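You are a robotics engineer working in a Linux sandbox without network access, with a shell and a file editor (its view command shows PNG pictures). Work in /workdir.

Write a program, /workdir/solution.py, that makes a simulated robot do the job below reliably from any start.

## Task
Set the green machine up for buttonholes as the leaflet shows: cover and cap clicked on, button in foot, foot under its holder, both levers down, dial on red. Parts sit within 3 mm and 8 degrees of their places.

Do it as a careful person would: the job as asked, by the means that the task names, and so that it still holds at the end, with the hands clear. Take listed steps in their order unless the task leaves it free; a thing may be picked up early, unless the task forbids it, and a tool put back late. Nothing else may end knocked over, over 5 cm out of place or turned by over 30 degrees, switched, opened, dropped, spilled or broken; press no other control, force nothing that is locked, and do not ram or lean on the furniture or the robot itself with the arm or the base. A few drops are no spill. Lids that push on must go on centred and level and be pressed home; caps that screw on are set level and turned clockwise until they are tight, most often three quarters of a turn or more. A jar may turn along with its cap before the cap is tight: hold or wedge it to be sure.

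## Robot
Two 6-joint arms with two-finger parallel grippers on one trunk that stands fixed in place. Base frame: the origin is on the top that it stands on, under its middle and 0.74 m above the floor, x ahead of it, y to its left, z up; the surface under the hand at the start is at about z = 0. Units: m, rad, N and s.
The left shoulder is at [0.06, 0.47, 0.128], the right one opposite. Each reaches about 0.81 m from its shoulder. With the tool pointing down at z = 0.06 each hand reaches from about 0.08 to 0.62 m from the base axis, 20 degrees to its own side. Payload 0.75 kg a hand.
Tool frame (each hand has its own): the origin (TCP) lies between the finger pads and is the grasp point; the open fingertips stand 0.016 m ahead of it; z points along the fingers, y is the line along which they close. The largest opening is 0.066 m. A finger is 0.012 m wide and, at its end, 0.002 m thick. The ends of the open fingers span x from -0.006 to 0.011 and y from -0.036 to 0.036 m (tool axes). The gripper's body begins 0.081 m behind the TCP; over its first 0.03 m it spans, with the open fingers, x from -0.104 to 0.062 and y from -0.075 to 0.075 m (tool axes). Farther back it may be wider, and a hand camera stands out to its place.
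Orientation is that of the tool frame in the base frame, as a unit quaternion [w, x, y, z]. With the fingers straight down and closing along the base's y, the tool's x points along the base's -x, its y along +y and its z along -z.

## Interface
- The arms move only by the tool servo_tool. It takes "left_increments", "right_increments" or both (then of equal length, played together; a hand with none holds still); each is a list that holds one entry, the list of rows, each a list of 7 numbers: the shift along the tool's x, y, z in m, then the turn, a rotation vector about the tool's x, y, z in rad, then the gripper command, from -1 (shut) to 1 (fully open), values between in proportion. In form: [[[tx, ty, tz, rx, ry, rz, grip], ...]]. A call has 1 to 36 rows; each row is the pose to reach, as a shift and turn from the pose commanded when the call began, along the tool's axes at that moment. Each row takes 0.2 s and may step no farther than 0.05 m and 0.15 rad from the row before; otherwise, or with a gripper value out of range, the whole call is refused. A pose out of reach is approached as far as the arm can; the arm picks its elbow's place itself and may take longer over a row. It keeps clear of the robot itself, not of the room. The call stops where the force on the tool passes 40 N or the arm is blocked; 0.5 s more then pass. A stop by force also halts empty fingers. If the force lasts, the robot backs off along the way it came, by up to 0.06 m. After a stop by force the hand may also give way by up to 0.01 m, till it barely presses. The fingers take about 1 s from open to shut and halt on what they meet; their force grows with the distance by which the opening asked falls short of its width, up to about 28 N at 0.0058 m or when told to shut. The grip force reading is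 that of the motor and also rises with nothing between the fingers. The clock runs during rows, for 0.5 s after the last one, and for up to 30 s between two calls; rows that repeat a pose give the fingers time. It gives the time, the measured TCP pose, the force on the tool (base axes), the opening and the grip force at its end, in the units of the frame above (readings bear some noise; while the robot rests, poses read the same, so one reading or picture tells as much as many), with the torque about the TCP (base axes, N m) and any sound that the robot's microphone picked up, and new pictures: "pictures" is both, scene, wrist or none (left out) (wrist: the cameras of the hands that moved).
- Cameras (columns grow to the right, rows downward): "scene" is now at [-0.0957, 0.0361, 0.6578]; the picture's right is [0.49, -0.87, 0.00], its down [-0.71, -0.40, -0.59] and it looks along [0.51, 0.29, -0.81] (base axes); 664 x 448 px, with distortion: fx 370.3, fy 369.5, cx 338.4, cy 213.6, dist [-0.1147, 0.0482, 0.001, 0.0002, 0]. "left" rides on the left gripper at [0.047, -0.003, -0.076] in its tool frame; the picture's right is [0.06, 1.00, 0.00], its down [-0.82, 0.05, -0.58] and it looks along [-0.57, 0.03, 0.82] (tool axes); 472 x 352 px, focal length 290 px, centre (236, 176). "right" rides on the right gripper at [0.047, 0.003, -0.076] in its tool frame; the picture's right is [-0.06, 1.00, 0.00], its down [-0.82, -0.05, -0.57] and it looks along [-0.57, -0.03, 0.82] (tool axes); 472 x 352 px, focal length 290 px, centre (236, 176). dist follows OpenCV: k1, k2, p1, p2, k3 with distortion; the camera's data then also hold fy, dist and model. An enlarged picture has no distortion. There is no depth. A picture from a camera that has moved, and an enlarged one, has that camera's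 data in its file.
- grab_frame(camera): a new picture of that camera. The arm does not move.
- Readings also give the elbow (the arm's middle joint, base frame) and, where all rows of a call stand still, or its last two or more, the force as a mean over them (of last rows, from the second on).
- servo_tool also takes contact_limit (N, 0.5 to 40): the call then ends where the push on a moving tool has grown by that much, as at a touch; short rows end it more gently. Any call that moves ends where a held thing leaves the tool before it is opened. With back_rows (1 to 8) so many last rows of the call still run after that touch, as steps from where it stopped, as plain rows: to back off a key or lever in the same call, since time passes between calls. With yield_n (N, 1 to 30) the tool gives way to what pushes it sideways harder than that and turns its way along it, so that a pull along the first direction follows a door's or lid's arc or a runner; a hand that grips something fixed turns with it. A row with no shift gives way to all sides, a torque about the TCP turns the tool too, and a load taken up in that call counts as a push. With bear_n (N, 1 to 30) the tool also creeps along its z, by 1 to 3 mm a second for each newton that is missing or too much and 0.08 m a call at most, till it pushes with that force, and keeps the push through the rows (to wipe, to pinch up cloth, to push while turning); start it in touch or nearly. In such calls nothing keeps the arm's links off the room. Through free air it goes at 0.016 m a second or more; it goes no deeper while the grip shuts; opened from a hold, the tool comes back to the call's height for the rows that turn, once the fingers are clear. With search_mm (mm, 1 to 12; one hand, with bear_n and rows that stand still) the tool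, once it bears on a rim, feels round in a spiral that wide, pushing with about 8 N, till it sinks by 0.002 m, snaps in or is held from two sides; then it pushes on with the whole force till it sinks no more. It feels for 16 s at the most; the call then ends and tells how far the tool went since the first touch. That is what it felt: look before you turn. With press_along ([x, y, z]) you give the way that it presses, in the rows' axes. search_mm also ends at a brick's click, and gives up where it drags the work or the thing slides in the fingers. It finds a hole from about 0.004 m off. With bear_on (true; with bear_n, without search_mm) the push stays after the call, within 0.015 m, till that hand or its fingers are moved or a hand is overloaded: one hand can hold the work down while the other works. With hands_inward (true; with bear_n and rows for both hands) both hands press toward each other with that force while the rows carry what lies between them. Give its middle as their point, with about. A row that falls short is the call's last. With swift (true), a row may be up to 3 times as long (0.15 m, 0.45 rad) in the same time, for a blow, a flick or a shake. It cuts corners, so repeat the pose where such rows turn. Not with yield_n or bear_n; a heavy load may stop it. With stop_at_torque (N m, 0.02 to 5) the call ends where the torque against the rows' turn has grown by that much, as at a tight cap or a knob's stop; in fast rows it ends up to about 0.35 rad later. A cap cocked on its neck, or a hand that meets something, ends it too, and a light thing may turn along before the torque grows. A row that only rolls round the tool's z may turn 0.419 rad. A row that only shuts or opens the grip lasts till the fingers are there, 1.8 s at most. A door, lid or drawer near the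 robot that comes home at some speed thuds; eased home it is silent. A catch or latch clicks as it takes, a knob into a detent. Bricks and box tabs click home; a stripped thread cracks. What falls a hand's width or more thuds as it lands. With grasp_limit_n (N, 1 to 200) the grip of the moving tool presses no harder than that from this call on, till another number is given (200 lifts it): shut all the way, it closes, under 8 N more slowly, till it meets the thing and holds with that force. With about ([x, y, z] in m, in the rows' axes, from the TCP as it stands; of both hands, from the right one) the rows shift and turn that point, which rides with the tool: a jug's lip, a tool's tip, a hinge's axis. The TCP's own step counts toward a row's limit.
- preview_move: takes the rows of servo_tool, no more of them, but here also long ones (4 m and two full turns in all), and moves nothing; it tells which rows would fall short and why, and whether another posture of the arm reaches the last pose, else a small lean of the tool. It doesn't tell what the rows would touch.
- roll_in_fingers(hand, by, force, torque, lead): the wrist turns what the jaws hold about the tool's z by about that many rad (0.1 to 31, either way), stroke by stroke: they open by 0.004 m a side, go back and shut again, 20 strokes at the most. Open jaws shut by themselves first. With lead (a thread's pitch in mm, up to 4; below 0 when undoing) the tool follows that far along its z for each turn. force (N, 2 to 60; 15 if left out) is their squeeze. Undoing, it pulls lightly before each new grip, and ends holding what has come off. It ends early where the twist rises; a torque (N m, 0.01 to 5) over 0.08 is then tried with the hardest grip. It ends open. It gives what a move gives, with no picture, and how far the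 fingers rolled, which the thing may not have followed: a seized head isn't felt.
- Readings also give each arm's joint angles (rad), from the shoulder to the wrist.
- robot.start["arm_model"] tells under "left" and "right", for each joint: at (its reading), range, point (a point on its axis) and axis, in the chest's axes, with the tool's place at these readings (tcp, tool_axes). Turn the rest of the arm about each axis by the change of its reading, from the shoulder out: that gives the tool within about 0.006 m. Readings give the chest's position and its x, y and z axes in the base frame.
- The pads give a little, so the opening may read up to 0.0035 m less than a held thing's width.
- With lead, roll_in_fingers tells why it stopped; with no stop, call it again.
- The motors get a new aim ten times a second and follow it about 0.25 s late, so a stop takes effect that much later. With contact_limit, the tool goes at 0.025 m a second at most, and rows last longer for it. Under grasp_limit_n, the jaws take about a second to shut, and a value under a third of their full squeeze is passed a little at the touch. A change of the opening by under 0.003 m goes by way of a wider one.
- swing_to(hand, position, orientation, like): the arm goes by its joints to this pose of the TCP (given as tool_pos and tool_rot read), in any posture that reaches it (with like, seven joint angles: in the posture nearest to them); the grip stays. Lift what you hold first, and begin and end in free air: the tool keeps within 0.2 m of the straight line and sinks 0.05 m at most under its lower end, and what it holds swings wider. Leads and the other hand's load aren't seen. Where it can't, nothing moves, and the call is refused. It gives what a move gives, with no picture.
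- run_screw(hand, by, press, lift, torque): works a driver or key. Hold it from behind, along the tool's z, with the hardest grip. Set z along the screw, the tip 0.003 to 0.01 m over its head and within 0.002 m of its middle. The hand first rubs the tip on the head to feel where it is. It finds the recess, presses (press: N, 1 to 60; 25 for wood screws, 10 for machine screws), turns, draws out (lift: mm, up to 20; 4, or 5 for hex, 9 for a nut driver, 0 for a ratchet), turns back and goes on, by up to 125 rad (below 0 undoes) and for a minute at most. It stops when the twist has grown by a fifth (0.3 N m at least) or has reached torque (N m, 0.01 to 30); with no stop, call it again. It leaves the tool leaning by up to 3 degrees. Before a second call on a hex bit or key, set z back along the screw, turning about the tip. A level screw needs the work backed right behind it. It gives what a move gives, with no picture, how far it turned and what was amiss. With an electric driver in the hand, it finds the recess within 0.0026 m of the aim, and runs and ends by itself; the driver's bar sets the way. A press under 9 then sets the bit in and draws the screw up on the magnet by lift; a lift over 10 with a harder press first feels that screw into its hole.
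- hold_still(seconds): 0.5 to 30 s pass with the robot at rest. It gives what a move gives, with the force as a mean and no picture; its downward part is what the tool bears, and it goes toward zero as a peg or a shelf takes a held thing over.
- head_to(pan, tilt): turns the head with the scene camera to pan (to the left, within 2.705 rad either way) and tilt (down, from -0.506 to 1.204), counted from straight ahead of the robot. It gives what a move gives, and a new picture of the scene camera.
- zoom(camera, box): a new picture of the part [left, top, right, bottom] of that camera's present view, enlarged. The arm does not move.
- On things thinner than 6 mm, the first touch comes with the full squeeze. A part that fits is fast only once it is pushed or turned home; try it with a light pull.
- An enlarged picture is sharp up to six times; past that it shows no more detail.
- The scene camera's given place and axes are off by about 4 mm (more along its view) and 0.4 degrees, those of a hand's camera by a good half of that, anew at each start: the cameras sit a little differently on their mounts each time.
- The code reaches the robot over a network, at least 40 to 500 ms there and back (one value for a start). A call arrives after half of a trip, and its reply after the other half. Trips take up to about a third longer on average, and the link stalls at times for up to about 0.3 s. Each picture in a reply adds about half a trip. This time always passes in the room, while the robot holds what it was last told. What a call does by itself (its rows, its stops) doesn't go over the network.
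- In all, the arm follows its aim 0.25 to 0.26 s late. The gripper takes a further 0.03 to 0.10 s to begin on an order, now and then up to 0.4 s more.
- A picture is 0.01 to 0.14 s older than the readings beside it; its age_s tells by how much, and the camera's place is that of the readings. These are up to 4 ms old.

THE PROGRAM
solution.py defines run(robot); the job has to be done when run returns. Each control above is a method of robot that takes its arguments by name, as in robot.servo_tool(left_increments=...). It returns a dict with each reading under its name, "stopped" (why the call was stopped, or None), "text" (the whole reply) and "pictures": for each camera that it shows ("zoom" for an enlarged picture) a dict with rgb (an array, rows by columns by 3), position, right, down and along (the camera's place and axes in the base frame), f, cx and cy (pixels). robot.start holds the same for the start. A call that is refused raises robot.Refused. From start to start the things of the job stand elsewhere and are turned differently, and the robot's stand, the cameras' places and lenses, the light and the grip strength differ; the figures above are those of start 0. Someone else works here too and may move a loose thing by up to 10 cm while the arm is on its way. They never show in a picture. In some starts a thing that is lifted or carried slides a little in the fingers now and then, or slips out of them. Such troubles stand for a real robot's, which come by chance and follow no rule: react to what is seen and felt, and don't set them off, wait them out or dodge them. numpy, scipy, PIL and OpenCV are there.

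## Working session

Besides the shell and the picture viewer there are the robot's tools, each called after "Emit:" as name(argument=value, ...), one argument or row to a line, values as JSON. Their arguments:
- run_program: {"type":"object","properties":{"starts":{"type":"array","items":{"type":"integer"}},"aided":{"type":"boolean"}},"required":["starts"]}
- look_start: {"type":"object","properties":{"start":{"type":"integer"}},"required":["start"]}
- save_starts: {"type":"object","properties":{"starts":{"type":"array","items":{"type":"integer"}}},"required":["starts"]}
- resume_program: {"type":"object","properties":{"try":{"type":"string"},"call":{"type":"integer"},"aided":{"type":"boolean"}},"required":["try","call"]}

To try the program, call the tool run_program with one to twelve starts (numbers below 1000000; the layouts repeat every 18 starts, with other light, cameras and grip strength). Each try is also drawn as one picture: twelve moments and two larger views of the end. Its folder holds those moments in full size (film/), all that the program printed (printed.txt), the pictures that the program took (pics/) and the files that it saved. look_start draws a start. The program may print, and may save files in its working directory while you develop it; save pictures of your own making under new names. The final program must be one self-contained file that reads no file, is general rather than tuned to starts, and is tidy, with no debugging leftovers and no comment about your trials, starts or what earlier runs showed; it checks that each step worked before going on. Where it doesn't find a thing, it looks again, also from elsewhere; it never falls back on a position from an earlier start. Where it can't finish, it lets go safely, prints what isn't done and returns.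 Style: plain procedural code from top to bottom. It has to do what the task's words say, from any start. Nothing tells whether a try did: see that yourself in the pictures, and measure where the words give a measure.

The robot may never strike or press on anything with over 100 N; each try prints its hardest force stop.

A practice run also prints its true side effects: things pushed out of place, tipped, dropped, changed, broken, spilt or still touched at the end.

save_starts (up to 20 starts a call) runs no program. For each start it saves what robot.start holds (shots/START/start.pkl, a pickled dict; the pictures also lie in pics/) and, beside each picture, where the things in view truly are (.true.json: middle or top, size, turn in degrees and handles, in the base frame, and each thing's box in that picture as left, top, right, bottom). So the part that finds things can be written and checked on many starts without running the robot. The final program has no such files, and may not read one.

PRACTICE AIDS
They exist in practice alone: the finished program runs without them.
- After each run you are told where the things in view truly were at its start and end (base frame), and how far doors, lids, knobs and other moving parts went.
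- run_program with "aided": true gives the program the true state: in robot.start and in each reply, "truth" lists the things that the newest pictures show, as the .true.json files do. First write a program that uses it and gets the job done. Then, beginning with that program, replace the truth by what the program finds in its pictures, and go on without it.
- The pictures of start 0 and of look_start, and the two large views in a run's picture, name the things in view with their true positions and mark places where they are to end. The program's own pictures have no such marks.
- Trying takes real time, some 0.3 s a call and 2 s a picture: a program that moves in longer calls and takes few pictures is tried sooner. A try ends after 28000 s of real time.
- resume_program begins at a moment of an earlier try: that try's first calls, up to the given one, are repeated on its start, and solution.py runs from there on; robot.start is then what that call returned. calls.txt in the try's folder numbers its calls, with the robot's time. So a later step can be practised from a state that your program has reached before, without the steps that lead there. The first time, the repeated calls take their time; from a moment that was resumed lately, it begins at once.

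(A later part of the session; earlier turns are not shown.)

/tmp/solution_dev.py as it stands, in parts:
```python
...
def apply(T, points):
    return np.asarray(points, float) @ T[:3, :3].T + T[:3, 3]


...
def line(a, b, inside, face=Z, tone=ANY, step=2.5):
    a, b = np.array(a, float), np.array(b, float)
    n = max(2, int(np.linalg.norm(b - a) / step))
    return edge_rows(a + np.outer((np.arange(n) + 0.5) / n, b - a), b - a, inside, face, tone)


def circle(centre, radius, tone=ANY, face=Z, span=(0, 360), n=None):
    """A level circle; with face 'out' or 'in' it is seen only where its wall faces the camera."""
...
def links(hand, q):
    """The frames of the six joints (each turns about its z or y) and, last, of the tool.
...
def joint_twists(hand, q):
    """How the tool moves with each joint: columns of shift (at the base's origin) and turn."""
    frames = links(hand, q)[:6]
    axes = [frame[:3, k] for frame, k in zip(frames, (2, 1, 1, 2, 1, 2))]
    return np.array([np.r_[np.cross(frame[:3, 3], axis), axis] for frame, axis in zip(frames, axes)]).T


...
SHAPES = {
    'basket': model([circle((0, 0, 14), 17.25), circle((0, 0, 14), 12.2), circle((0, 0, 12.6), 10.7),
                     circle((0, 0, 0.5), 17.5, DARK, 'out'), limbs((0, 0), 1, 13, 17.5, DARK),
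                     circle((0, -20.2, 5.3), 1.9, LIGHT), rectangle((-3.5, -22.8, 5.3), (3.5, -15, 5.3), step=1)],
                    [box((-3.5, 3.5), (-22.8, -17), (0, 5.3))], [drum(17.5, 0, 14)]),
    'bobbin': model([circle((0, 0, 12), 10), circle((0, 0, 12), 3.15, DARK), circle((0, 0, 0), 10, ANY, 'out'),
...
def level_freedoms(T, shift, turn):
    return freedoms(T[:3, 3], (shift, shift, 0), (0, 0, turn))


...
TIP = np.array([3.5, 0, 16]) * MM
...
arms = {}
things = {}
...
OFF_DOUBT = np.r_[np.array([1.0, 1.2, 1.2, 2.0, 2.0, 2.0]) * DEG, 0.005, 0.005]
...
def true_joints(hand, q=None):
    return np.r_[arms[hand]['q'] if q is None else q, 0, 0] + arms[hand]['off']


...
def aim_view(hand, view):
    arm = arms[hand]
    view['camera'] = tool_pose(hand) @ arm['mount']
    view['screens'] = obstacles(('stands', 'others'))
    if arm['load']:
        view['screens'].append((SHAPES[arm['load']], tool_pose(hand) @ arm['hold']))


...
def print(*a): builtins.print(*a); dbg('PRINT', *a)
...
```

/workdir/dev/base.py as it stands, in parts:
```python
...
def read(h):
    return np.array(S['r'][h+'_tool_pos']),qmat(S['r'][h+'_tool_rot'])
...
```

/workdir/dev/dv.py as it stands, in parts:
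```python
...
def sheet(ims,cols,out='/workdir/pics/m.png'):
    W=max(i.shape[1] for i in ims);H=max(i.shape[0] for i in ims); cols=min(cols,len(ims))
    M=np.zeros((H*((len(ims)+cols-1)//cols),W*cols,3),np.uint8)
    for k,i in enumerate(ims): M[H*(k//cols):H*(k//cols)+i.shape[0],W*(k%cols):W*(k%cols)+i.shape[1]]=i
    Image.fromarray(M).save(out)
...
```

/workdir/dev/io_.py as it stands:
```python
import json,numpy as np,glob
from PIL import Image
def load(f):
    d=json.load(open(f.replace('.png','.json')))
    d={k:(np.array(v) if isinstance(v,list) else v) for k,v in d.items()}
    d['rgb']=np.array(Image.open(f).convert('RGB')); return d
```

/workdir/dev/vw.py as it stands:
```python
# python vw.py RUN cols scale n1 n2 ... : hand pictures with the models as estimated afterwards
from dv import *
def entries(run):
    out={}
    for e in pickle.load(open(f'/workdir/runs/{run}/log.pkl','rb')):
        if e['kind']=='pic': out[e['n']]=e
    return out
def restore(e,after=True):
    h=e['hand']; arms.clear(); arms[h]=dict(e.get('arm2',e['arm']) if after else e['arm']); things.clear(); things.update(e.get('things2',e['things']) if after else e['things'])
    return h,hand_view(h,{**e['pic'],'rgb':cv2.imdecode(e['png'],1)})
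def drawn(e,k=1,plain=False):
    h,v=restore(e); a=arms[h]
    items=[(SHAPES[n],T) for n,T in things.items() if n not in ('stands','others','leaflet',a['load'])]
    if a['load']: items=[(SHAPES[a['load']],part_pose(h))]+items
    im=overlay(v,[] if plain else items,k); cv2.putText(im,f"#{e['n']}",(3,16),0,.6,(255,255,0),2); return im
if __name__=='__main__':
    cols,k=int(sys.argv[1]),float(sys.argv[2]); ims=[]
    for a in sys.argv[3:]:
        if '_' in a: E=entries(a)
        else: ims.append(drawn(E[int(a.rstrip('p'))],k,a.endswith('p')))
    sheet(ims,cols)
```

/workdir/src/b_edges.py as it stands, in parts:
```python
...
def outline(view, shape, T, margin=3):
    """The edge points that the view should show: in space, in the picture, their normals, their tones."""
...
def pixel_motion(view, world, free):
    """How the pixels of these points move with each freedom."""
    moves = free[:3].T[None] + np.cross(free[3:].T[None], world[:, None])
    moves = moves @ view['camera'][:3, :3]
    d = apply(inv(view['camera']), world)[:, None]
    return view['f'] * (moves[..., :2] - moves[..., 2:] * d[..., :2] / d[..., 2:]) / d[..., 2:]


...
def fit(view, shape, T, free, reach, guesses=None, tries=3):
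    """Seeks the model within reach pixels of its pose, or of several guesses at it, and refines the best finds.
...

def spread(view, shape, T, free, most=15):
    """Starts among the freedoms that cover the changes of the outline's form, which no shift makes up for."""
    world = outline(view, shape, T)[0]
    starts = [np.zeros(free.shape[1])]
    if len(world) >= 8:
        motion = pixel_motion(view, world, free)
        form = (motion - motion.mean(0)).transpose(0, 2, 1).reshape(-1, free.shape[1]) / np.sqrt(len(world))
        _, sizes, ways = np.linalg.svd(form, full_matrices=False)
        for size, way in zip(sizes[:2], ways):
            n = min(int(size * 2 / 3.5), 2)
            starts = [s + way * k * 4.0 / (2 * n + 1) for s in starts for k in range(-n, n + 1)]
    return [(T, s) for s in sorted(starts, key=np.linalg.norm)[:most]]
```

```bash
cd /workdir && python - <<'EOF'
import re
p='src/b_edges.py'; s=open(p).read()
old=s[s.index('def spread('):]
new='''def spread(view, shape, T, free, most=15):
    """Starts among the freedoms that cover the changes of the outline's form, which no shift makes up for."""
    world = outline(view, shape, T)[0]
    starts = [np.zeros(free.shape[1])]
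    if len(world) >= 8:
        motion = pixel_motion(view, world, free)
        form = (motion - motion.mean(0)).transpose(0, 2, 1).reshape(-1, free.shape[1]) / np.sqrt(len(world))
        _, sizes, ways = np.linalg.svd(form, full_matrices=False)
        for size, way in zip(sizes[:4], ways):
            n = min(int(size * 0.8), 4)
            starts = [s + way * k * 5.6 / (2 * n + 1) for s in starts for k in range(-n, n + 1)]
    return [(T, s) for s in sorted(starts, key=np.linalg.norm)[:most]]
'''
open(p,'w').write(s.replace(old,new))
EOF
cd dev && cat > t1.py <<'EOF'
from vw import *
import time
for run in ('019_start5','019_start0','019_start1','019_start3'):
  E=entries(run)
  for n in (0,1,2,3,55):
    if n not in E or (n==55 and run[-1]!='5'): continue
    name='machine' if n<9 else 'spindle'
    h,v=restore(E[n],False); arm=arms[h]; T=things[name]; shape=SHAPES[name]
    if n<9: arm['off']=np.zeros(8); aim_view(h,v); root=np.diag(OFF_DOUBT)
    else: root=np.linalg.cholesky(arm['doubt']+np.diag((OFF_DOUBT*.7)**2))
    free=np.hstack([-np.hstack([joint_twists(h,true_joints(h)),np.eye(6)[:,:2]])@root]+[level_freedoms(T,.003,0)]*(n>9))
    middle=outline(v,shape,T)[0]
    reach=np.clip(3*np.linalg.norm(pixel_motion(v,middle.mean(0,keepdims=True),free)[0],2),10,110)
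    out=[]
    for most,tries in ((15,4),(60,6),(200,10)):
        t=time.time(); sp=spread(v,shape,T,free,most); f,met,x,_=fit(v,shape,T,free,reach,sp,tries); out.append(f'{len(sp)}:{met:.2f} {time.time()-t:.1f}s')
    print(run,n,h,round(reach),out,np.degrees((root@x[:8])[:6]).round(1),((root@x[:8])[6:]*1000).round(1))
EOF
python t1.py
```

```text
019_start5 0 right 93 ['15:0.47 0.5s', '60:0.47 1.0s', '200:0.47 2.6s'] [-0.7  0.1  1.2 -0.1  2.3  1. ] [-0.7 -3.6]
019_start5 1 right 61 ['15:0.53 0.7s', '60:0.55 1.3s', '200:0.74 3.2s'] [-2.6 -1.   0.8  7.4 -0.4  1.9] [  5.7 -11.2]
019_start5 2 left 91 ['15:0.78 0.5s', '15:0.78 0.7s', '15:0.78 1.7s'] [-0.5  0.3 -0.7  0.4 -1.5 -0.4] [-0.6 -3.9]
019_start5 3 left 67 ['15:0.85 0.7s', '60:0.85 1.3s', '200:0.85 3.4s'] [-0.8  0.4 -0.6  1.8 -1.5 -1.6] [-2.6 -6.1]
019_start5 55 right 71 ['15:0.67 0.3s', '60:0.87 0.8s', '81:0.87 0.8s'] [-1.3  1.  -0.1  2.  -1.3 -2.4] [-1.5 -5.8]
019_start0 0 right 87 ['15:0.94 0.6s', '60:0.94 0.9s', '200:0.94 2.9s'] [ 0.2 -0.1  0.3  2.1 -0.1  1.6] [-2.2 -0.5]
019_start0 1 right 60 ['15:0.80 1.2s', '60:0.80 1.6s', '200:0.80 3.2s'] [ 0.1  0.1 -0.1  1.4  0.3  3.3] [-3.5  2.2]
019_start0 2 left 90 ['15:0.66 0.5s', '15:0.66 0.6s', '15:0.66 1.2s'] [-0.5 -0.5  0.1  0.4  0.1  1.3] [-1.4  1.4]
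019_start0 3 left 71 ['15:0.86 0.8s', '60:0.86 1.3s', '200:0.86 3.1s'] [-1.2 -0.3  0.6  3.3 -0.2  2.1] [-4.9  1.1]
019_start1 0 right 87 ['15:0.85 0.5s', '60:0.85 1.1s', '200:0.85 2.8s'] [ 0.3  0.7  0.2  0.2 -2.   0.3] [-0.3  2.3]
019_start1 1 right 58 ['15:0.83 0.6s', '60:0.83 1.2s', '200:0.83 2.8s'] [ 1.4  0.  -0.1 -1.1 -1.3 -0.7] [-5.4  2.7]
019_start1 2 right 71 ['15:0.81 0.5s', '60:0.81 1.0s', '200:0.81 2.5s'] [ 1.5 -0.2  0.2 -1.6 -1.3 -0.5] [-5.9  2.5]
019_start1 3 left 92 ['15:0.69 0.4s', '15:0.69 0.5s', '15:0.69 0.8s'] [-0.4  0.3  0.6 -0.4  0.6  0.8] [-1.1  0.7]
019_start3 0 right 85 ['15:0.86 0.5s', '60:0.86 1.1s', '200:0.86 2.8s'] [ 0.4 -0.5  0.5  2.1 -0.1  1.8] [-4.1 -2.3]
019_start3 1 right 59 ['15:0.64 0.7s', '60:0.64 1.2s', '200:0.64 2.8s'] [-0.1 -0.6  0.2  3.  -0.1  2.6] [-2.6 -1.7]
019_start3 2 left 89 ['15:0.71 0.4s', '15:0.71 0.6s', '15:0.71 0.9s'] [ 0.2  0.3  0.8 -0.3  1.4 -0.3] [-0.5  1.5]
019_start3 3 left 71 ['15:0.80 0.7s', '60:0.80 1.2s', '200:0.80 3.0s'] [ 0.6 -0.6  0.5 -2.2  1.3 -0.1] [1.3 4.6]
```

```bash
cd /workdir && grep -v "^    ! .* taken" runs/019_start1/detail.txt | grep -v "hardest press" | awk '/== foot/,0' | cut -c1-170 | awk '/took foot .*True/,/== dial/' ; cd dev; python vw.py 2 1.4 019_start3 96 97p 104 105p
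```

```text
  took foot ('left', True) lean -42
    ! 830.5 stopped in row 8 (left hand): the held thing left the tool; the commanded pose is now the measured one
PRINT foot: the foot slipped out of the fingers
  find [('button', [410.0, 268.0, 14.0]), ('foot', [144.0, 76.0, 0.0])]
  #77 sight foot 0.67 tool [ 0.3 -0.  -0.1] 0.1 at [143.3  75.8   0. ] -100 truth [142.5  74.3] z0 yaw-100 tilt0
  #78 sight foot 0.73 tool [ 0.1 -0.2 -0.4] 0.1 at [143.   77.2   0. ] -100 truth [142.5  74.3] z0 yaw-100 tilt0
  #79 feel 0.72 gap 19.8 d [-0.4  0.1 -0.2] [-0. -0. -0.] at [141.2  77.9  28.8] yaw-100 tilt0.4 truth [140.5  76.3] z28 yaw-100 tilt0
  took foot ('left', True) lean -42
  #80 feel 0.75 gap 19.8 d [-0.5 -0.  -0.4] [-0.  -0.2  0. ] at [369.8 100.8  80. ] yaw0 tilt0.4 truth [371.5 104.3] z79 yaw0 tilt0
  #80 sight machine 0.92 tool [ 0.5  1.9 -0.1] 0.5 
  #81 feel 0.64 gap 19.8 d [-0.2 -0.1  0.7] [ 0.2 -0.5 -0.2] at [370.5  35.5  74.4] yaw-0 tilt0.7 truth [371.5  37.3] z74 yaw0 tilt0
  #81 sight machine 0.64 tool [-0.2  0.3  0.2] 0.1 
  over [ 0.3 -0.3  3.2] tilt 0.4 lag [ 2. -6.  9. -9. -8. -3.]
  down [1.3 1.1 0.4] tilt 1.2 lag [  2. -11.   8.  -2.  -0.   1.]
  release [1.3 1.1 0.4] tilt 1.2 lag [  2. -11.   8.  -2.  -0.   1.]
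  #82 sight machine 0.64 tool [-0.4 -0.3  0.1] 0.2 
  #82 seat foot met 0.69 [ 1.   0.8 -0.3] [ 0.1  0.1 -0.2] seat [369.3  35.2  72.4] truth [371.5  37.3] z72 yaw0 tilt0
== lifter t None
  #83 sight machine 0.85 tool [-0.1 -1.5 -4. ] 0.9 
  #83 control lifter None truth 0.0
    ! 939.2 heard: click
  #84 sight machine 0.68 tool [ 0.5 -0.5  0.2] 0.3 
  #84 control lifter 0.997 truth 55.0
== button t None
  #85 sight button 0.83 tool [-0.2 -0.4 -0.2] 0.1 at [410.8 270.3  14. ] -171 truth [410.5 270.3] z14 yaw9 tilt0
  #86 sight button 0.87 tool [0. 0. 0.] 0.0 at [410.6 270.3  14. ] 9 truth [410.5 270.3] z14 yaw9 tilt0
  #87 feel 0.78 gap 18.6 d [-0.6  0.1 -0.2] [-0.  0.  0.] at [411.1 270.9  45.1] yaw8 tilt0.5 truth [411.5 271.3] z46 yaw8 tilt1
  took button ('left', True) lean -35
  #88 feel 0.81 gap 18.6 d [-0.4  0.   0.4] [ 0.  -0.1 -0. ] at [419.2  51.  101.8] yaw-146 tilt0.4 truth [419.5  52.3] z101 yaw-147 tilt0
  #88 sight machine 0.71 tool [ 0.3  1.5 -1.3] 0.3 
  #89 feel 0.76 gap 18.6 d [-0.2 -0.   0.4] [ 0. -0. -0.] at [418.2  34.1  82.7] yaw-147 tilt0.4 truth [418.5  33.3] z84 yaw-147 tilt1
  #89 sight machine 0.67 tool [ 0.2 -0.3  0.6] 0.1 
  over [ 0.1 -0.2  5.9] tilt 0.2 lag [ 2. -8.  8.  8. 10. -4.]
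  down [ 1.5 -1.4  4.6] tilt 0.4 lag [  2. -11.   8.   6.   2.  -2.]
  release [ 1.5 -1.4  4.6] tilt 0.4 lag [  2. -11.   8.   6.   2.  -2.]
  #90 sight machine 0.75 tool [ 0.1  0.1 -0.1] 0.0 
  #90 seat button met 0.67 [-2.7 -1.6 -0.2] [ 0.2 -0.2 -0.1] seat [418.8  35.1  75.3] truth [421.5  39.3] z74 yaw-135 tilt13
== trip t None
  #91 sight machine 0.51 tool [-0.1 -0.1 -0.1] 0.1 
  #91 control trip 0.247 truth 0.0
  #92 sight machine 0.65 tool [-0.5 -0.1  0.1] 0.0 
  #92 control trip 1.0 truth 0.036
== dial t None
```

View /workdir/pics/m.png

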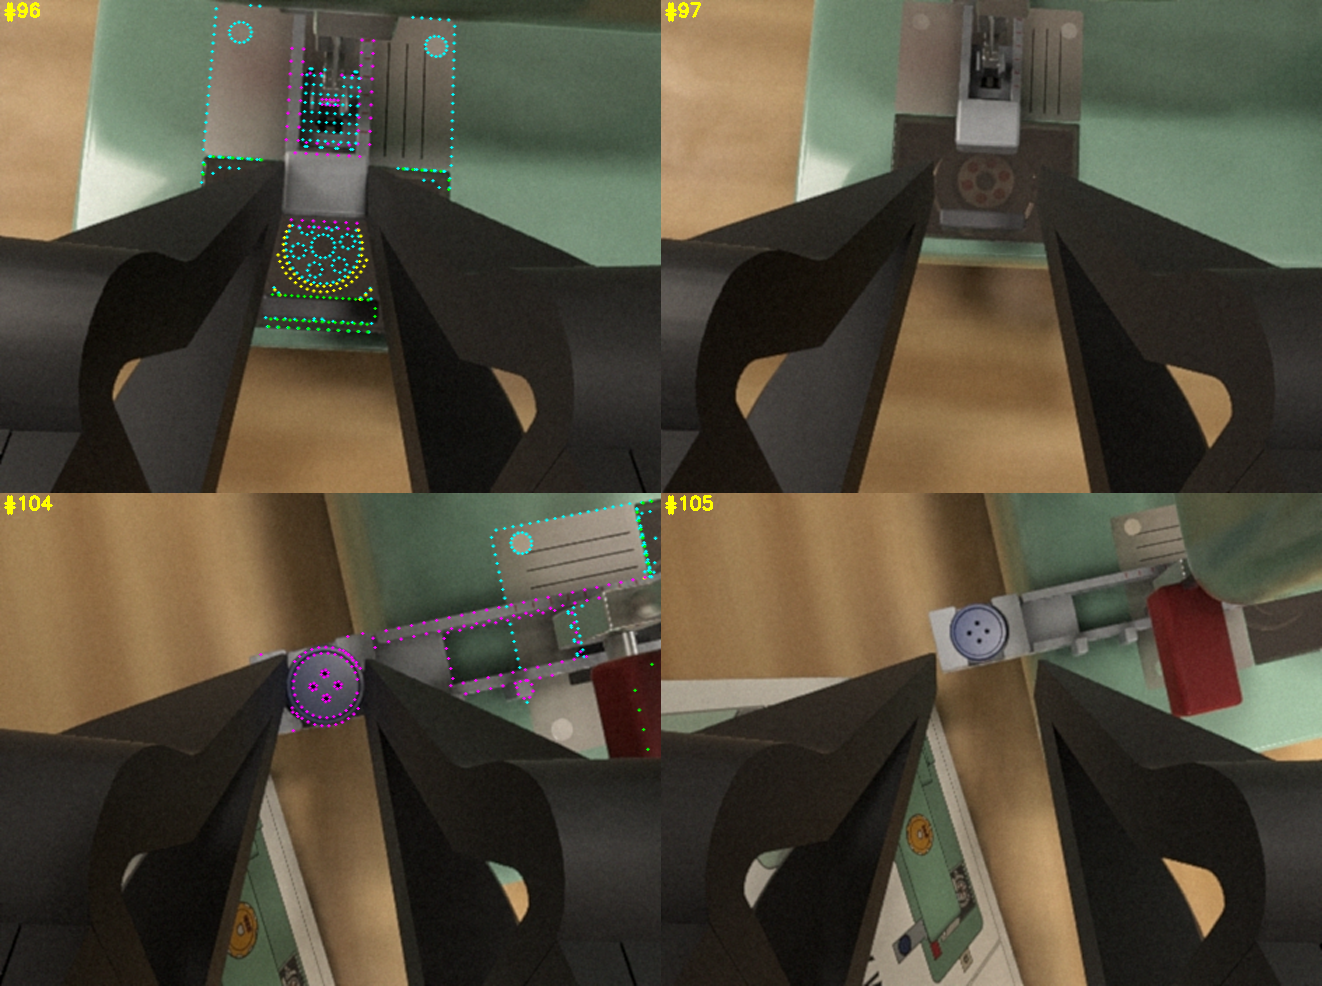

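```bash
cd /workdir/dev; python vw.py 3 0.95 019_start1 82p 88p 89 90p 91p 92p; python - <<'EOF'
import pickle
L=pickle.load(open('/workdir/runs/019_start1/log.pkl','rb'))
for e in L:
    if e['kind']=='pic' and e['n']>=82:
        t=e['truth']; f=t['grey sliding foot']; b=t['coat button']
        print(e['n'],f['centre'],f['yaw'],f['tilt'],b['centre'],b['tilt'])
print(f)
EOF
```

```text
82 [0.378, 0.034, 0.077] -90.0 0 [0.417, 0.267, 0.017] 0
83 [0.378, 0.034, 0.077] -90.0 0 [0.417, 0.267, 0.017] 0
84 [0.377, 0.034, 0.077] -90.0 0 [0.417, 0.267, 0.017] 0
85 [0.377, 0.034, 0.077] -90.0 0 [0.417, 0.267, 0.017] 0
86 [0.377, 0.034, 0.077] -90.0 0 [0.417, 0.267, 0.017] 0
87 [0.377, 0.034, 0.077] -90.0 0 [0.418, 0.268, 0.048] 1
88 [0.377, 0.034, 0.077] -90.0 0 [0.426, 0.049, 0.104] 0
89 [0.377, 0.034, 0.077] -90.0 0 [0.425, 0.03, 0.087] 1
90 [0.376, 0.036, 0.077] -86.0 0 [0.428, 0.036, 0.08] 13
91 [0.376, 0.036, 0.077] -86.0 0 [0.428, 0.036, 0.08] 13
92 [0.376, 0.036, 0.077] -86.0 0 [0.428, 0.036, 0.08] 13
93 [0.376, 0.036, 0.077] -86.0 0 [0.428, 0.036, 0.08] 13
94 [0.376, 0.036, 0.077] -86.0 0 [0.428, 0.036, 0.08] 13
{'name': 'grey sliding foot', 'centre': [0.376, 0.036, 0.077], 'size': [0.026, 0.131, 0.009], 'yaw': -86.0, 'tilt': 0, 'foot_top_z': [0.072, 0.081]}
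```

View /workdir/pics/m.png

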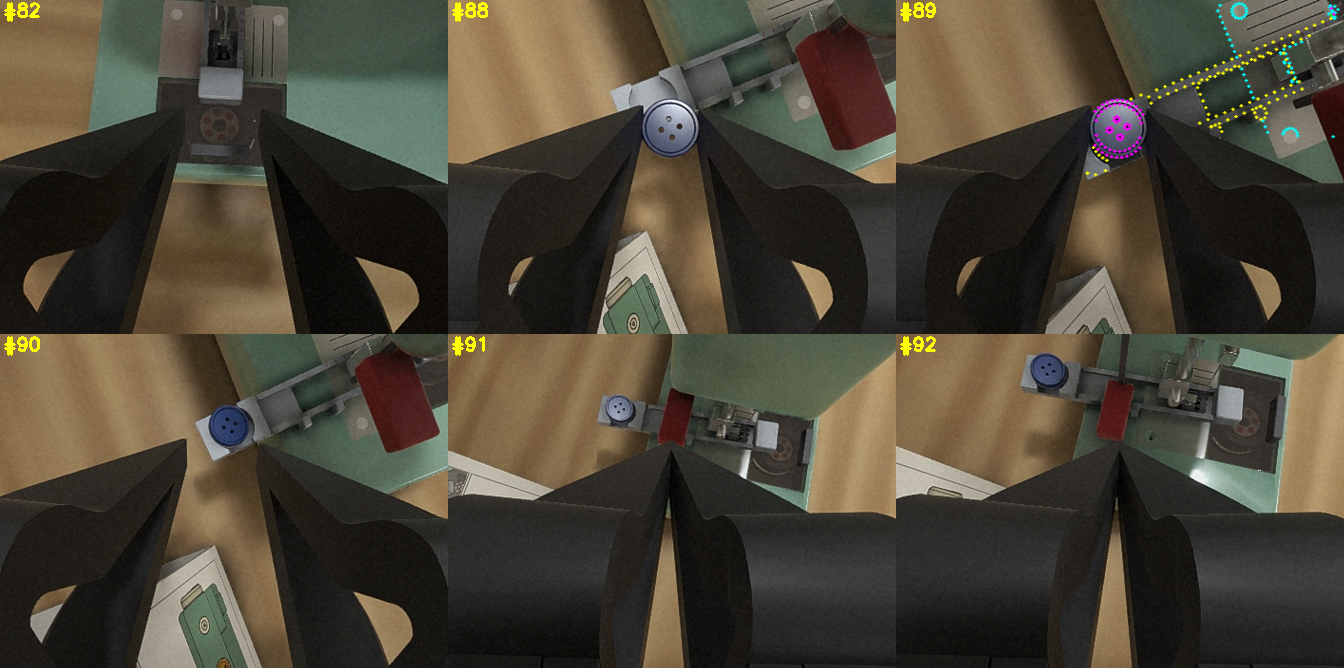

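```bash
cd /workdir/dev; cat > an13.py <<'EOF'
# RUN a b : per command, aim and q relative to the first (mrad), tip motion (mm)
from dv import *
np.set_printoptions(suppress=True,precision=1,linewidth=220)
L=pickle.load(open(f'/workdir/runs/{sys.argv[1]}/log.pkl','rb')); a,b=int(sys.argv[2]),int(sys.argv[3]); n=-1; q0=None
for e in L:
    if e['kind']=='pic':
        n=e['n']
        if a<=n<=b: print('pic',n)
    elif a<=n<=b:
        if q0 is None: q0=e['q0']; P=apply(links(e['hand'],q0)[-1],TIP)
        f=lambda v:' '.join(f'{x*1000:6.1f}' for x in v)
        print(f"{len(e['aims']):2d} aim",f(e['aims'][-1]-q0),'| q',f(e['q']-q0),'| tip',f(apply(links(e['hand'],e['q'])[-1],TIP)-P),f"gap {e['gap']*1000:.0f}")
EOF
python an13.py 019_start1 89 89; python an13.py 019_start1 81 81; python an13.py 019_start3 104 104
```

```text
pic 89
 2 aim    3.8   -9.9    3.0   16.5    5.4   -3.9 | q    2.6    0.4    5.0   11.8    5.7    1.4 | tip    0.2    4.1   -3.2 gap 19
 3 aim    3.5   -5.2   -8.7   -6.0    8.9  -10.9 | q    3.0    0.9    5.2    4.9    8.0   -6.9 | tip   -0.8    3.4   -2.8 gap 19
 2 aim    1.2   -5.2   -8.7  -12.3  -10.1   -3.1 | q    3.3    3.5    1.6   -4.0    1.1   -7.2 | tip    0.5    1.1   -2.0 gap 19
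 3 aim    1.2    1.7   -8.7  -12.3  -10.1   -3.1 | q    3.2    6.9    0.8   -6.6   -7.4   -5.3 | tip    1.9   -0.2   -3.3 gap 19
 1 aim    1.2    1.7   -8.7  -12.3  -10.1   -3.1 | q    4.2    6.7    1.5   -7.1   -9.1   -4.3 | tip    2.4   -0.0   -3.3 gap 25
 5 aim   16.6  -46.0  -18.4    3.7   12.1  -10.4 | q   16.2   -5.6   -5.6    1.4   13.7   -3.7 | tip    5.9    6.5    4.6 gap 25
 5 aim   53.9  -83.3  -47.9   12.2   88.3  -20.4 | q   52.6  -46.0  -32.4   14.3   84.5  -15.6 | tip   15.1   25.0   33.3 gap 25
pic 81
 2 aim   -7.3   -4.6  -16.4    4.7   -5.1   -2.0 | q   -4.7    4.8   -4.9    2.3   -0.2   -4.1 | tip   -1.5   -2.5   -0.6 gap 20
 2 aim   -7.3   -4.6  -16.4   15.6   15.1   -2.0 | q   -5.2    4.0   -5.0    7.0    8.6   -4.6 | tip   -0.8   -1.0    0.7 gap 20
 5 aim   -7.3    9.8  -16.4   15.6   15.1   -2.0 | q   -5.4   13.2   -6.1   13.8   15.8   -0.7 | tip    0.1    0.3   -2.4 gap 20
 1 aim   -7.3    9.8  -16.4   15.6   15.1   -2.0 | q   -6.5   14.1   -6.1   13.0   15.5   -6.3 | tip   -0.5    0.0   -2.9 gap 26
 5 aim  -24.9  -34.3  -23.7    7.7   43.4   -4.0 | q  -21.0   -4.5   -7.3    2.3   38.8   -0.1 | tip   -7.4    0.5    5.8 gap 26
 5 aim  -76.6  -82.6  -37.3  -19.8  120.5   11.1 | q  -74.4  -51.6  -27.3  -23.9  121.0   15.3 | tip  -31.0   -0.6   33.2 gap 26
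pic 104
 3 aim   -2.5  -26.1   -8.2    8.5   -7.3   -1.2 | q   -0.3    0.2   -9.4    9.6   -0.1   -2.8 | tip    2.5   -0.3    2.1 gap 19
 2 aim   -4.3  -26.1   -8.2    0.3    6.3   -2.0 | q   -2.9   -0.1  -10.5    9.3    7.3   -2.5 | tip    0.1   -0.8    2.4 gap 19
 2 aim   -4.3  -26.1   -8.2   -2.2   -4.8   -4.2 | q   -2.9   -0.7  -10.6    7.0    7.0   -7.6 | tip    0.0   -1.3    3.1 gap 19
 2 aim   -4.3  -26.1   -8.2   -2.2   -8.5   -4.2 | q   -2.9   -1.1  -11.2    6.6    6.4   -7.5 | tip    0.3   -1.5    3.6 gap 19
 2 aim   -4.3  -26.1   -8.2   -2.2  -10.9   -4.2 | q   -3.2   -1.4  -12.2    4.3   -7.6   -7.4 | tip    2.9   -3.3    4.7 gap 19
 2 aim   -4.3  -26.1   -8.2    7.6    5.6   -6.4 | q   -3.6   -2.3  -10.9   12.8    4.4   -7.3 | tip    0.8   -1.0    3.6 gap 19
 4 aim   -4.3    4.9   -8.2    7.6    5.6   -6.4 | q   -3.8    0.4  -10.5   13.1    6.6   -9.3 | tip    0.2   -0.7    1.8 gap 19
 1 aim   -4.3    4.9   -8.2    7.6    5.6   -6.4 | q   -4.1    2.1  -11.3   14.0    7.6  -10.7 | tip   -0.0   -0.7    1.0 gap 25
 5 aim    7.3  -42.4   -8.0   13.9   27.7  -11.2 | q    4.9   -9.0  -12.8   14.4   33.2  -13.5 | tip   -0.2    4.4    7.0 gap 25
 6 aim   44.6  -92.8  -22.1   25.5   98.8  -17.8 | q   40.1  -61.4  -28.1   29.0  103.0  -22.0 | tip    6.7   22.5   37.7 gap 25
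```

```bash
cd /workdir/dev; cat > an14.py <<'EOF'
from dv import *
import matplotlib; matplotlib.use('Agg'); import matplotlib.pyplot as plt
fig,ax=plt.subplots(4,4,figsize=(15,11))
for r,run in enumerate(sys.argv[1:]):
    L=[e for e in pickle.load(open(f'/workdir/runs/{run}/log.pkl','rb')) if e['kind']=='cmd' and e['hand']=='left']
    for c,j in enumerate((0,2,3,4)):
        for e,prev in zip(L[1:],L):
            a=e['aims'][-1]; x=(a-e['q0'])[j]*1000; y=(a-e['q'])[j]*1000
            if abs(x)<45:
                same=abs(a[j]-prev['aims'][-1][j])<.0005
                ax[r,c].plot(x,y,'.',color='g' if same else 'r' if len(e['aims'])==2 else 'b',ms=4)
        ax[r,c].grid(); ax[r,c].set_ylim(-25,25); ax[r,c].set_xlim(-45,45); ax[r,c].set_title(f'{run} q{j+1}',fontsize=8)
plt.tight_layout(); plt.savefig('/workdir/pics/m.png',dpi=90)
EOF
python an14.py 019_start0 019_start1 019_start3 019_start5
```

```text
Traceback (most recent call last):
  File "/workdir/dev/an14.py", line 2, in <module>
    import matplotlib; matplotlib.use('Agg'); import matplotlib.pyplot as plt
    ^^^^^^^^^^^^^^^^^
ModuleNotFoundError: No module named 'matplotlib'
```

View /workdir/pics/m.png

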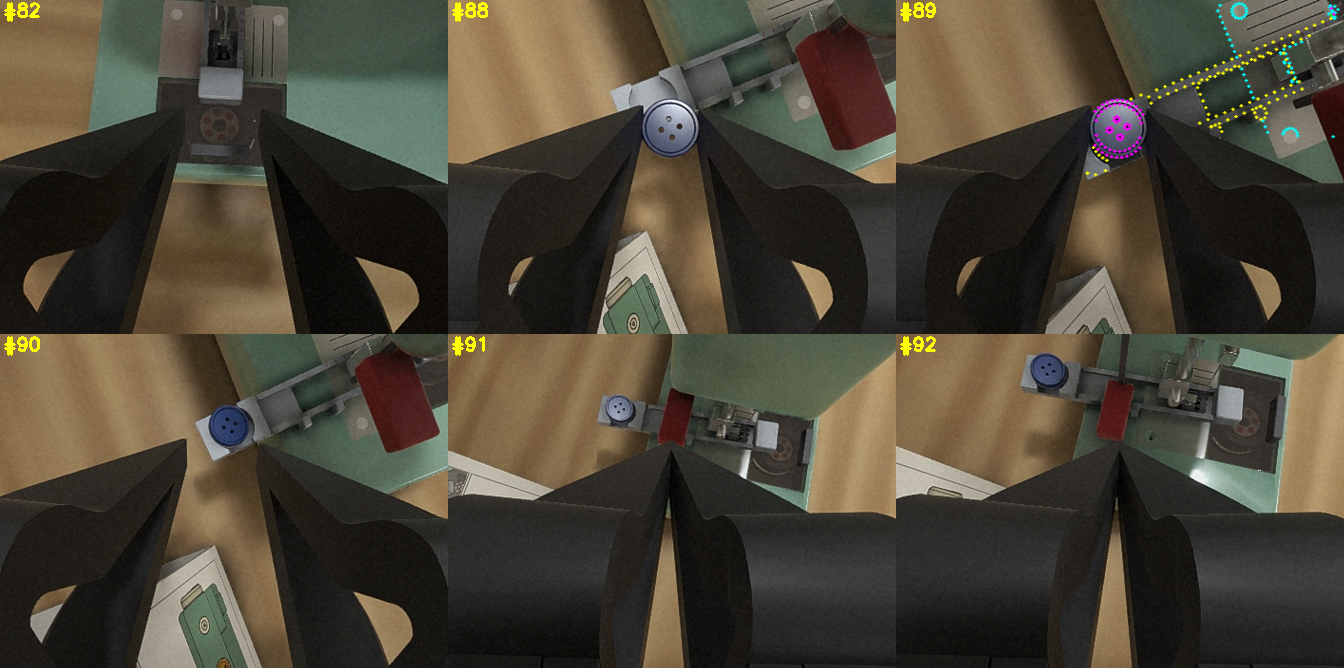

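```bash
cd /workdir/dev; cat > an14.py <<'EOF'
from dv import *
ims=[]
for r,run in enumerate(sys.argv[1:]):
    L=[e for e in pickle.load(open(f'/workdir/runs/{run}/log.pkl','rb')) if e['kind']=='cmd' and e['hand']=='left']
    for c,j in enumerate((0,2,3,4)):
        im=np.full((250,360,3),255,np.uint8); P=lambda x,y:(int(180+x*4),int(125-y*5))
        for t in range(-40,41,10): cv2.line(im,P(t,-25),P(t,25),(200,200,200) if t else (0,0,0)); cv2.line(im,P(-45,t),P(45,t),(200,200,200) if t else (0,0,0))
        for e,prev in zip(L[1:],L):
            a=e['aims'][-1]; x=(a-e['q0'])[j]*1000; y=(a-e['q'])[j]*1000
            same=abs(a[j]-prev['aims'][-1][j])<.0005
            cv2.circle(im,P(np.clip(x,-43,43),y),2,(0,160,0) if same else (255,0,0) if len(e['aims'])==2 else (0,0,255),-1)
        cv2.putText(im,f'{run} q{j+1}',(3,14),0,.5,(0,0,0)); ims.append(im)
sheet(ims,4)
EOF
python an14.py 019_start0 019_start1 019_start3 019_start5
```

```text
(no output)
```

View /workdir/pics/m.png

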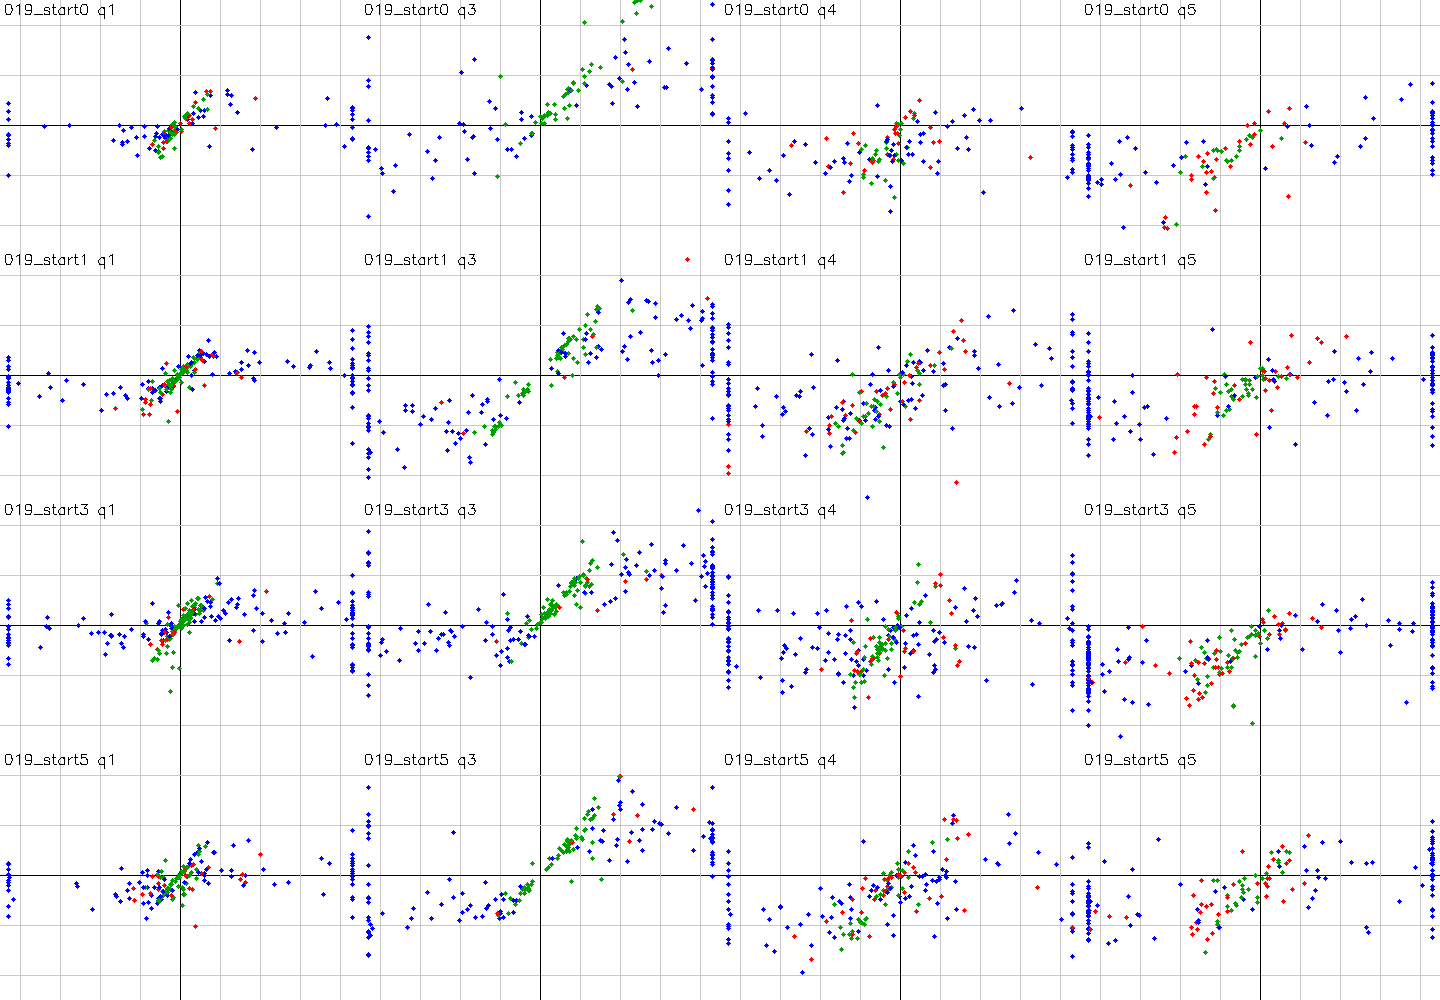

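```bash
cd /workdir; for s in 1 3; do grep -v "^    ! .* taken" runs/019_start$s/detail.txt | grep -v "hardest press" | awk '/== felt/,/== reel/' | cut -c1-190 | head -9; done; cd dev; python an13.py 019_start1 52 52;  python an13.py 019_start3 59 59; python vw.py 3 0.95 019_start1 51 52 53 019_start3 58 59 60
```

```text
== felt t None
  #46 sight felt 0.88 tool [-1.4 -1.5 -0.2] 0.2 at [403.1 331.1  14. ] 0 truth [403.5 332.3] z14 yaw9 tilt0
  #47 sight felt 0.83 tool [ 0.1  0.  -0. ] 0.0 at [403.  331.1  14. ] 0 truth [403.5 332.3] z14 yaw9 tilt0
  #48 feel 0.74 gap 27.0 d [ 0.5  0.1 -0.1] [-0.  -0.2 -0. ] at [402.2 332.8  41.7] yaw-0 tilt0.3 truth [402.5 333.3] z42 yaw9 tilt2
  took felt ('left', False) lean -12
  #49 feel 0.70 gap 27.0 d [-0.4  0.1  0.4] [-0.   0.1 -0. ] at [191.8 -28.   28. ] yaw-180 tilt0.5 truth [192.5 -27.7] z29 yaw-170 tilt2
  over [191.2 -30.2   3.9] tilt 0.2 lag [  3. -12. -13.  14.   9.  -5.]
  down [190.2 -28.7   0.3] tilt 0.4 lag [  2. -19.  -6.  14.   3.  -8.]
  release [190.2 -28.7   0.3] tilt 0.4 lag [  2. -19.  -6.  14.   3.  -8.]
== felt t None
  #57 sight felt 0.84 tool [-0.2 -0.8  1.2] 0.2 at [371.5 340.4  14. ] 0 truth [368.9 342.4] z14 yaw3 tilt0
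  #58 sight felt 0.79 tool [-0.  -0.   0.2] 0.0 at [371.6 340.3  14. ] 0 truth [368.9 342.4] z14 yaw3 tilt0
  #59 sight felt 0.81 tool [-0.  -0.   0.1] 0.0 at [371.8 340.3  14. ] 0 truth [369.9 341.4] z14 yaw3 tilt0
  #60 sight felt 0.74 tool [-0.2 -0.1 -0.1] 0.0 at [372.5 340.6  14. ] 0 truth [369.9 341.4] z14 yaw3 tilt0
PRINT MOVED button during felt t=595.5 from [379. 277.  17.] -87.0 to [385. 276.  17.] -83.0 tilt 0
  #61 feel 0.70 gap 26.7 d [1.7 0.1 1.1] [-0.   0.3 -0. ] at [373.5 337.8  44.7] yaw-0 tilt0.4 truth [371.9 338.4] z45 yaw10 tilt1
  took felt ('left', False) lean -12
  #62 feel 0.70 gap 26.7 d [ 0.2 -0.  -0.1] [-0.  -0.2 -0. ] at [193.8 -28.9  30.2] yaw60 tilt0.8 truth [194.9 -28.6] z30 yaw70 tilt1
pic 52
 3 aim   -6.5   22.0  -18.9   -5.9  -17.4   10.7 | q   -3.9   24.2   -2.0   -2.3  -16.7   11.7 | tip    1.1    1.0  -10.1 gap 41
 4 aim  -16.8   46.6   -6.4  -23.5  -44.5   16.5 | q   -5.8   40.8   -3.0  -18.3  -30.3   19.3 | tip    3.5    2.5  -16.1 gap 40
 3 aim  -25.3   54.7   -3.5  -25.0  -58.1   11.2 | q   -7.9   40.6   -2.7  -18.0  -39.8   11.5 | tip    4.0    4.1  -16.1 gap 39
 2 aim  -31.7   64.8   -0.8  -27.3  -62.1   19.2 | q   -6.2   39.7    1.9  -27.8  -46.7   19.8 | tip    4.2    4.5  -16.3 gap 39
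 3 aim  -40.2   75.9  -17.9  -15.5  -42.5   14.8 | q   -8.3   41.3   -3.7  -17.3  -39.9   12.9 | tip    4.1    4.3  -16.2 gap 39
 2 aim  -43.0   75.9  -17.9  -22.7  -34.6   19.3 | q   -6.8   44.4   -9.6  -17.0  -29.7   11.4 | tip    4.0    4.2  -16.0 gap 40
 2 aim  -45.9   75.9  -17.9  -28.2  -26.5   21.6 | q   -5.2   47.1  -14.0  -18.6  -22.3   13.7 | tip    4.1    4.2  -15.9 gap 40
 2 aim  -48.9   75.9  -17.9  -33.1  -19.1   23.0 | q   -3.8   49.8  -18.3  -20.0  -14.2   13.8 | tip    4.2    4.0  -15.8 gap 40
 1 aim  -48.9   75.9  -17.9  -33.1  -19.1   23.0 | q   -5.1   55.7  -22.2  -38.9  -29.4   32.1 | tip    6.9    8.3  -16.1 gap 26
 5 aim  -48.9  -34.3  -63.8   -0.9   36.0  -23.1 | q  -48.6   -0.2  -53.6   -4.1   37.3  -16.8 | tip   25.5    3.8   15.4 gap 26
pic 59
 5 aim  -17.1   52.1   57.1   -9.5  -87.0    6.2 | q  -19.1   46.4   54.2  -13.3  -86.8    0.2 | tip   -7.7   -5.4  -29.6 gap 41
```

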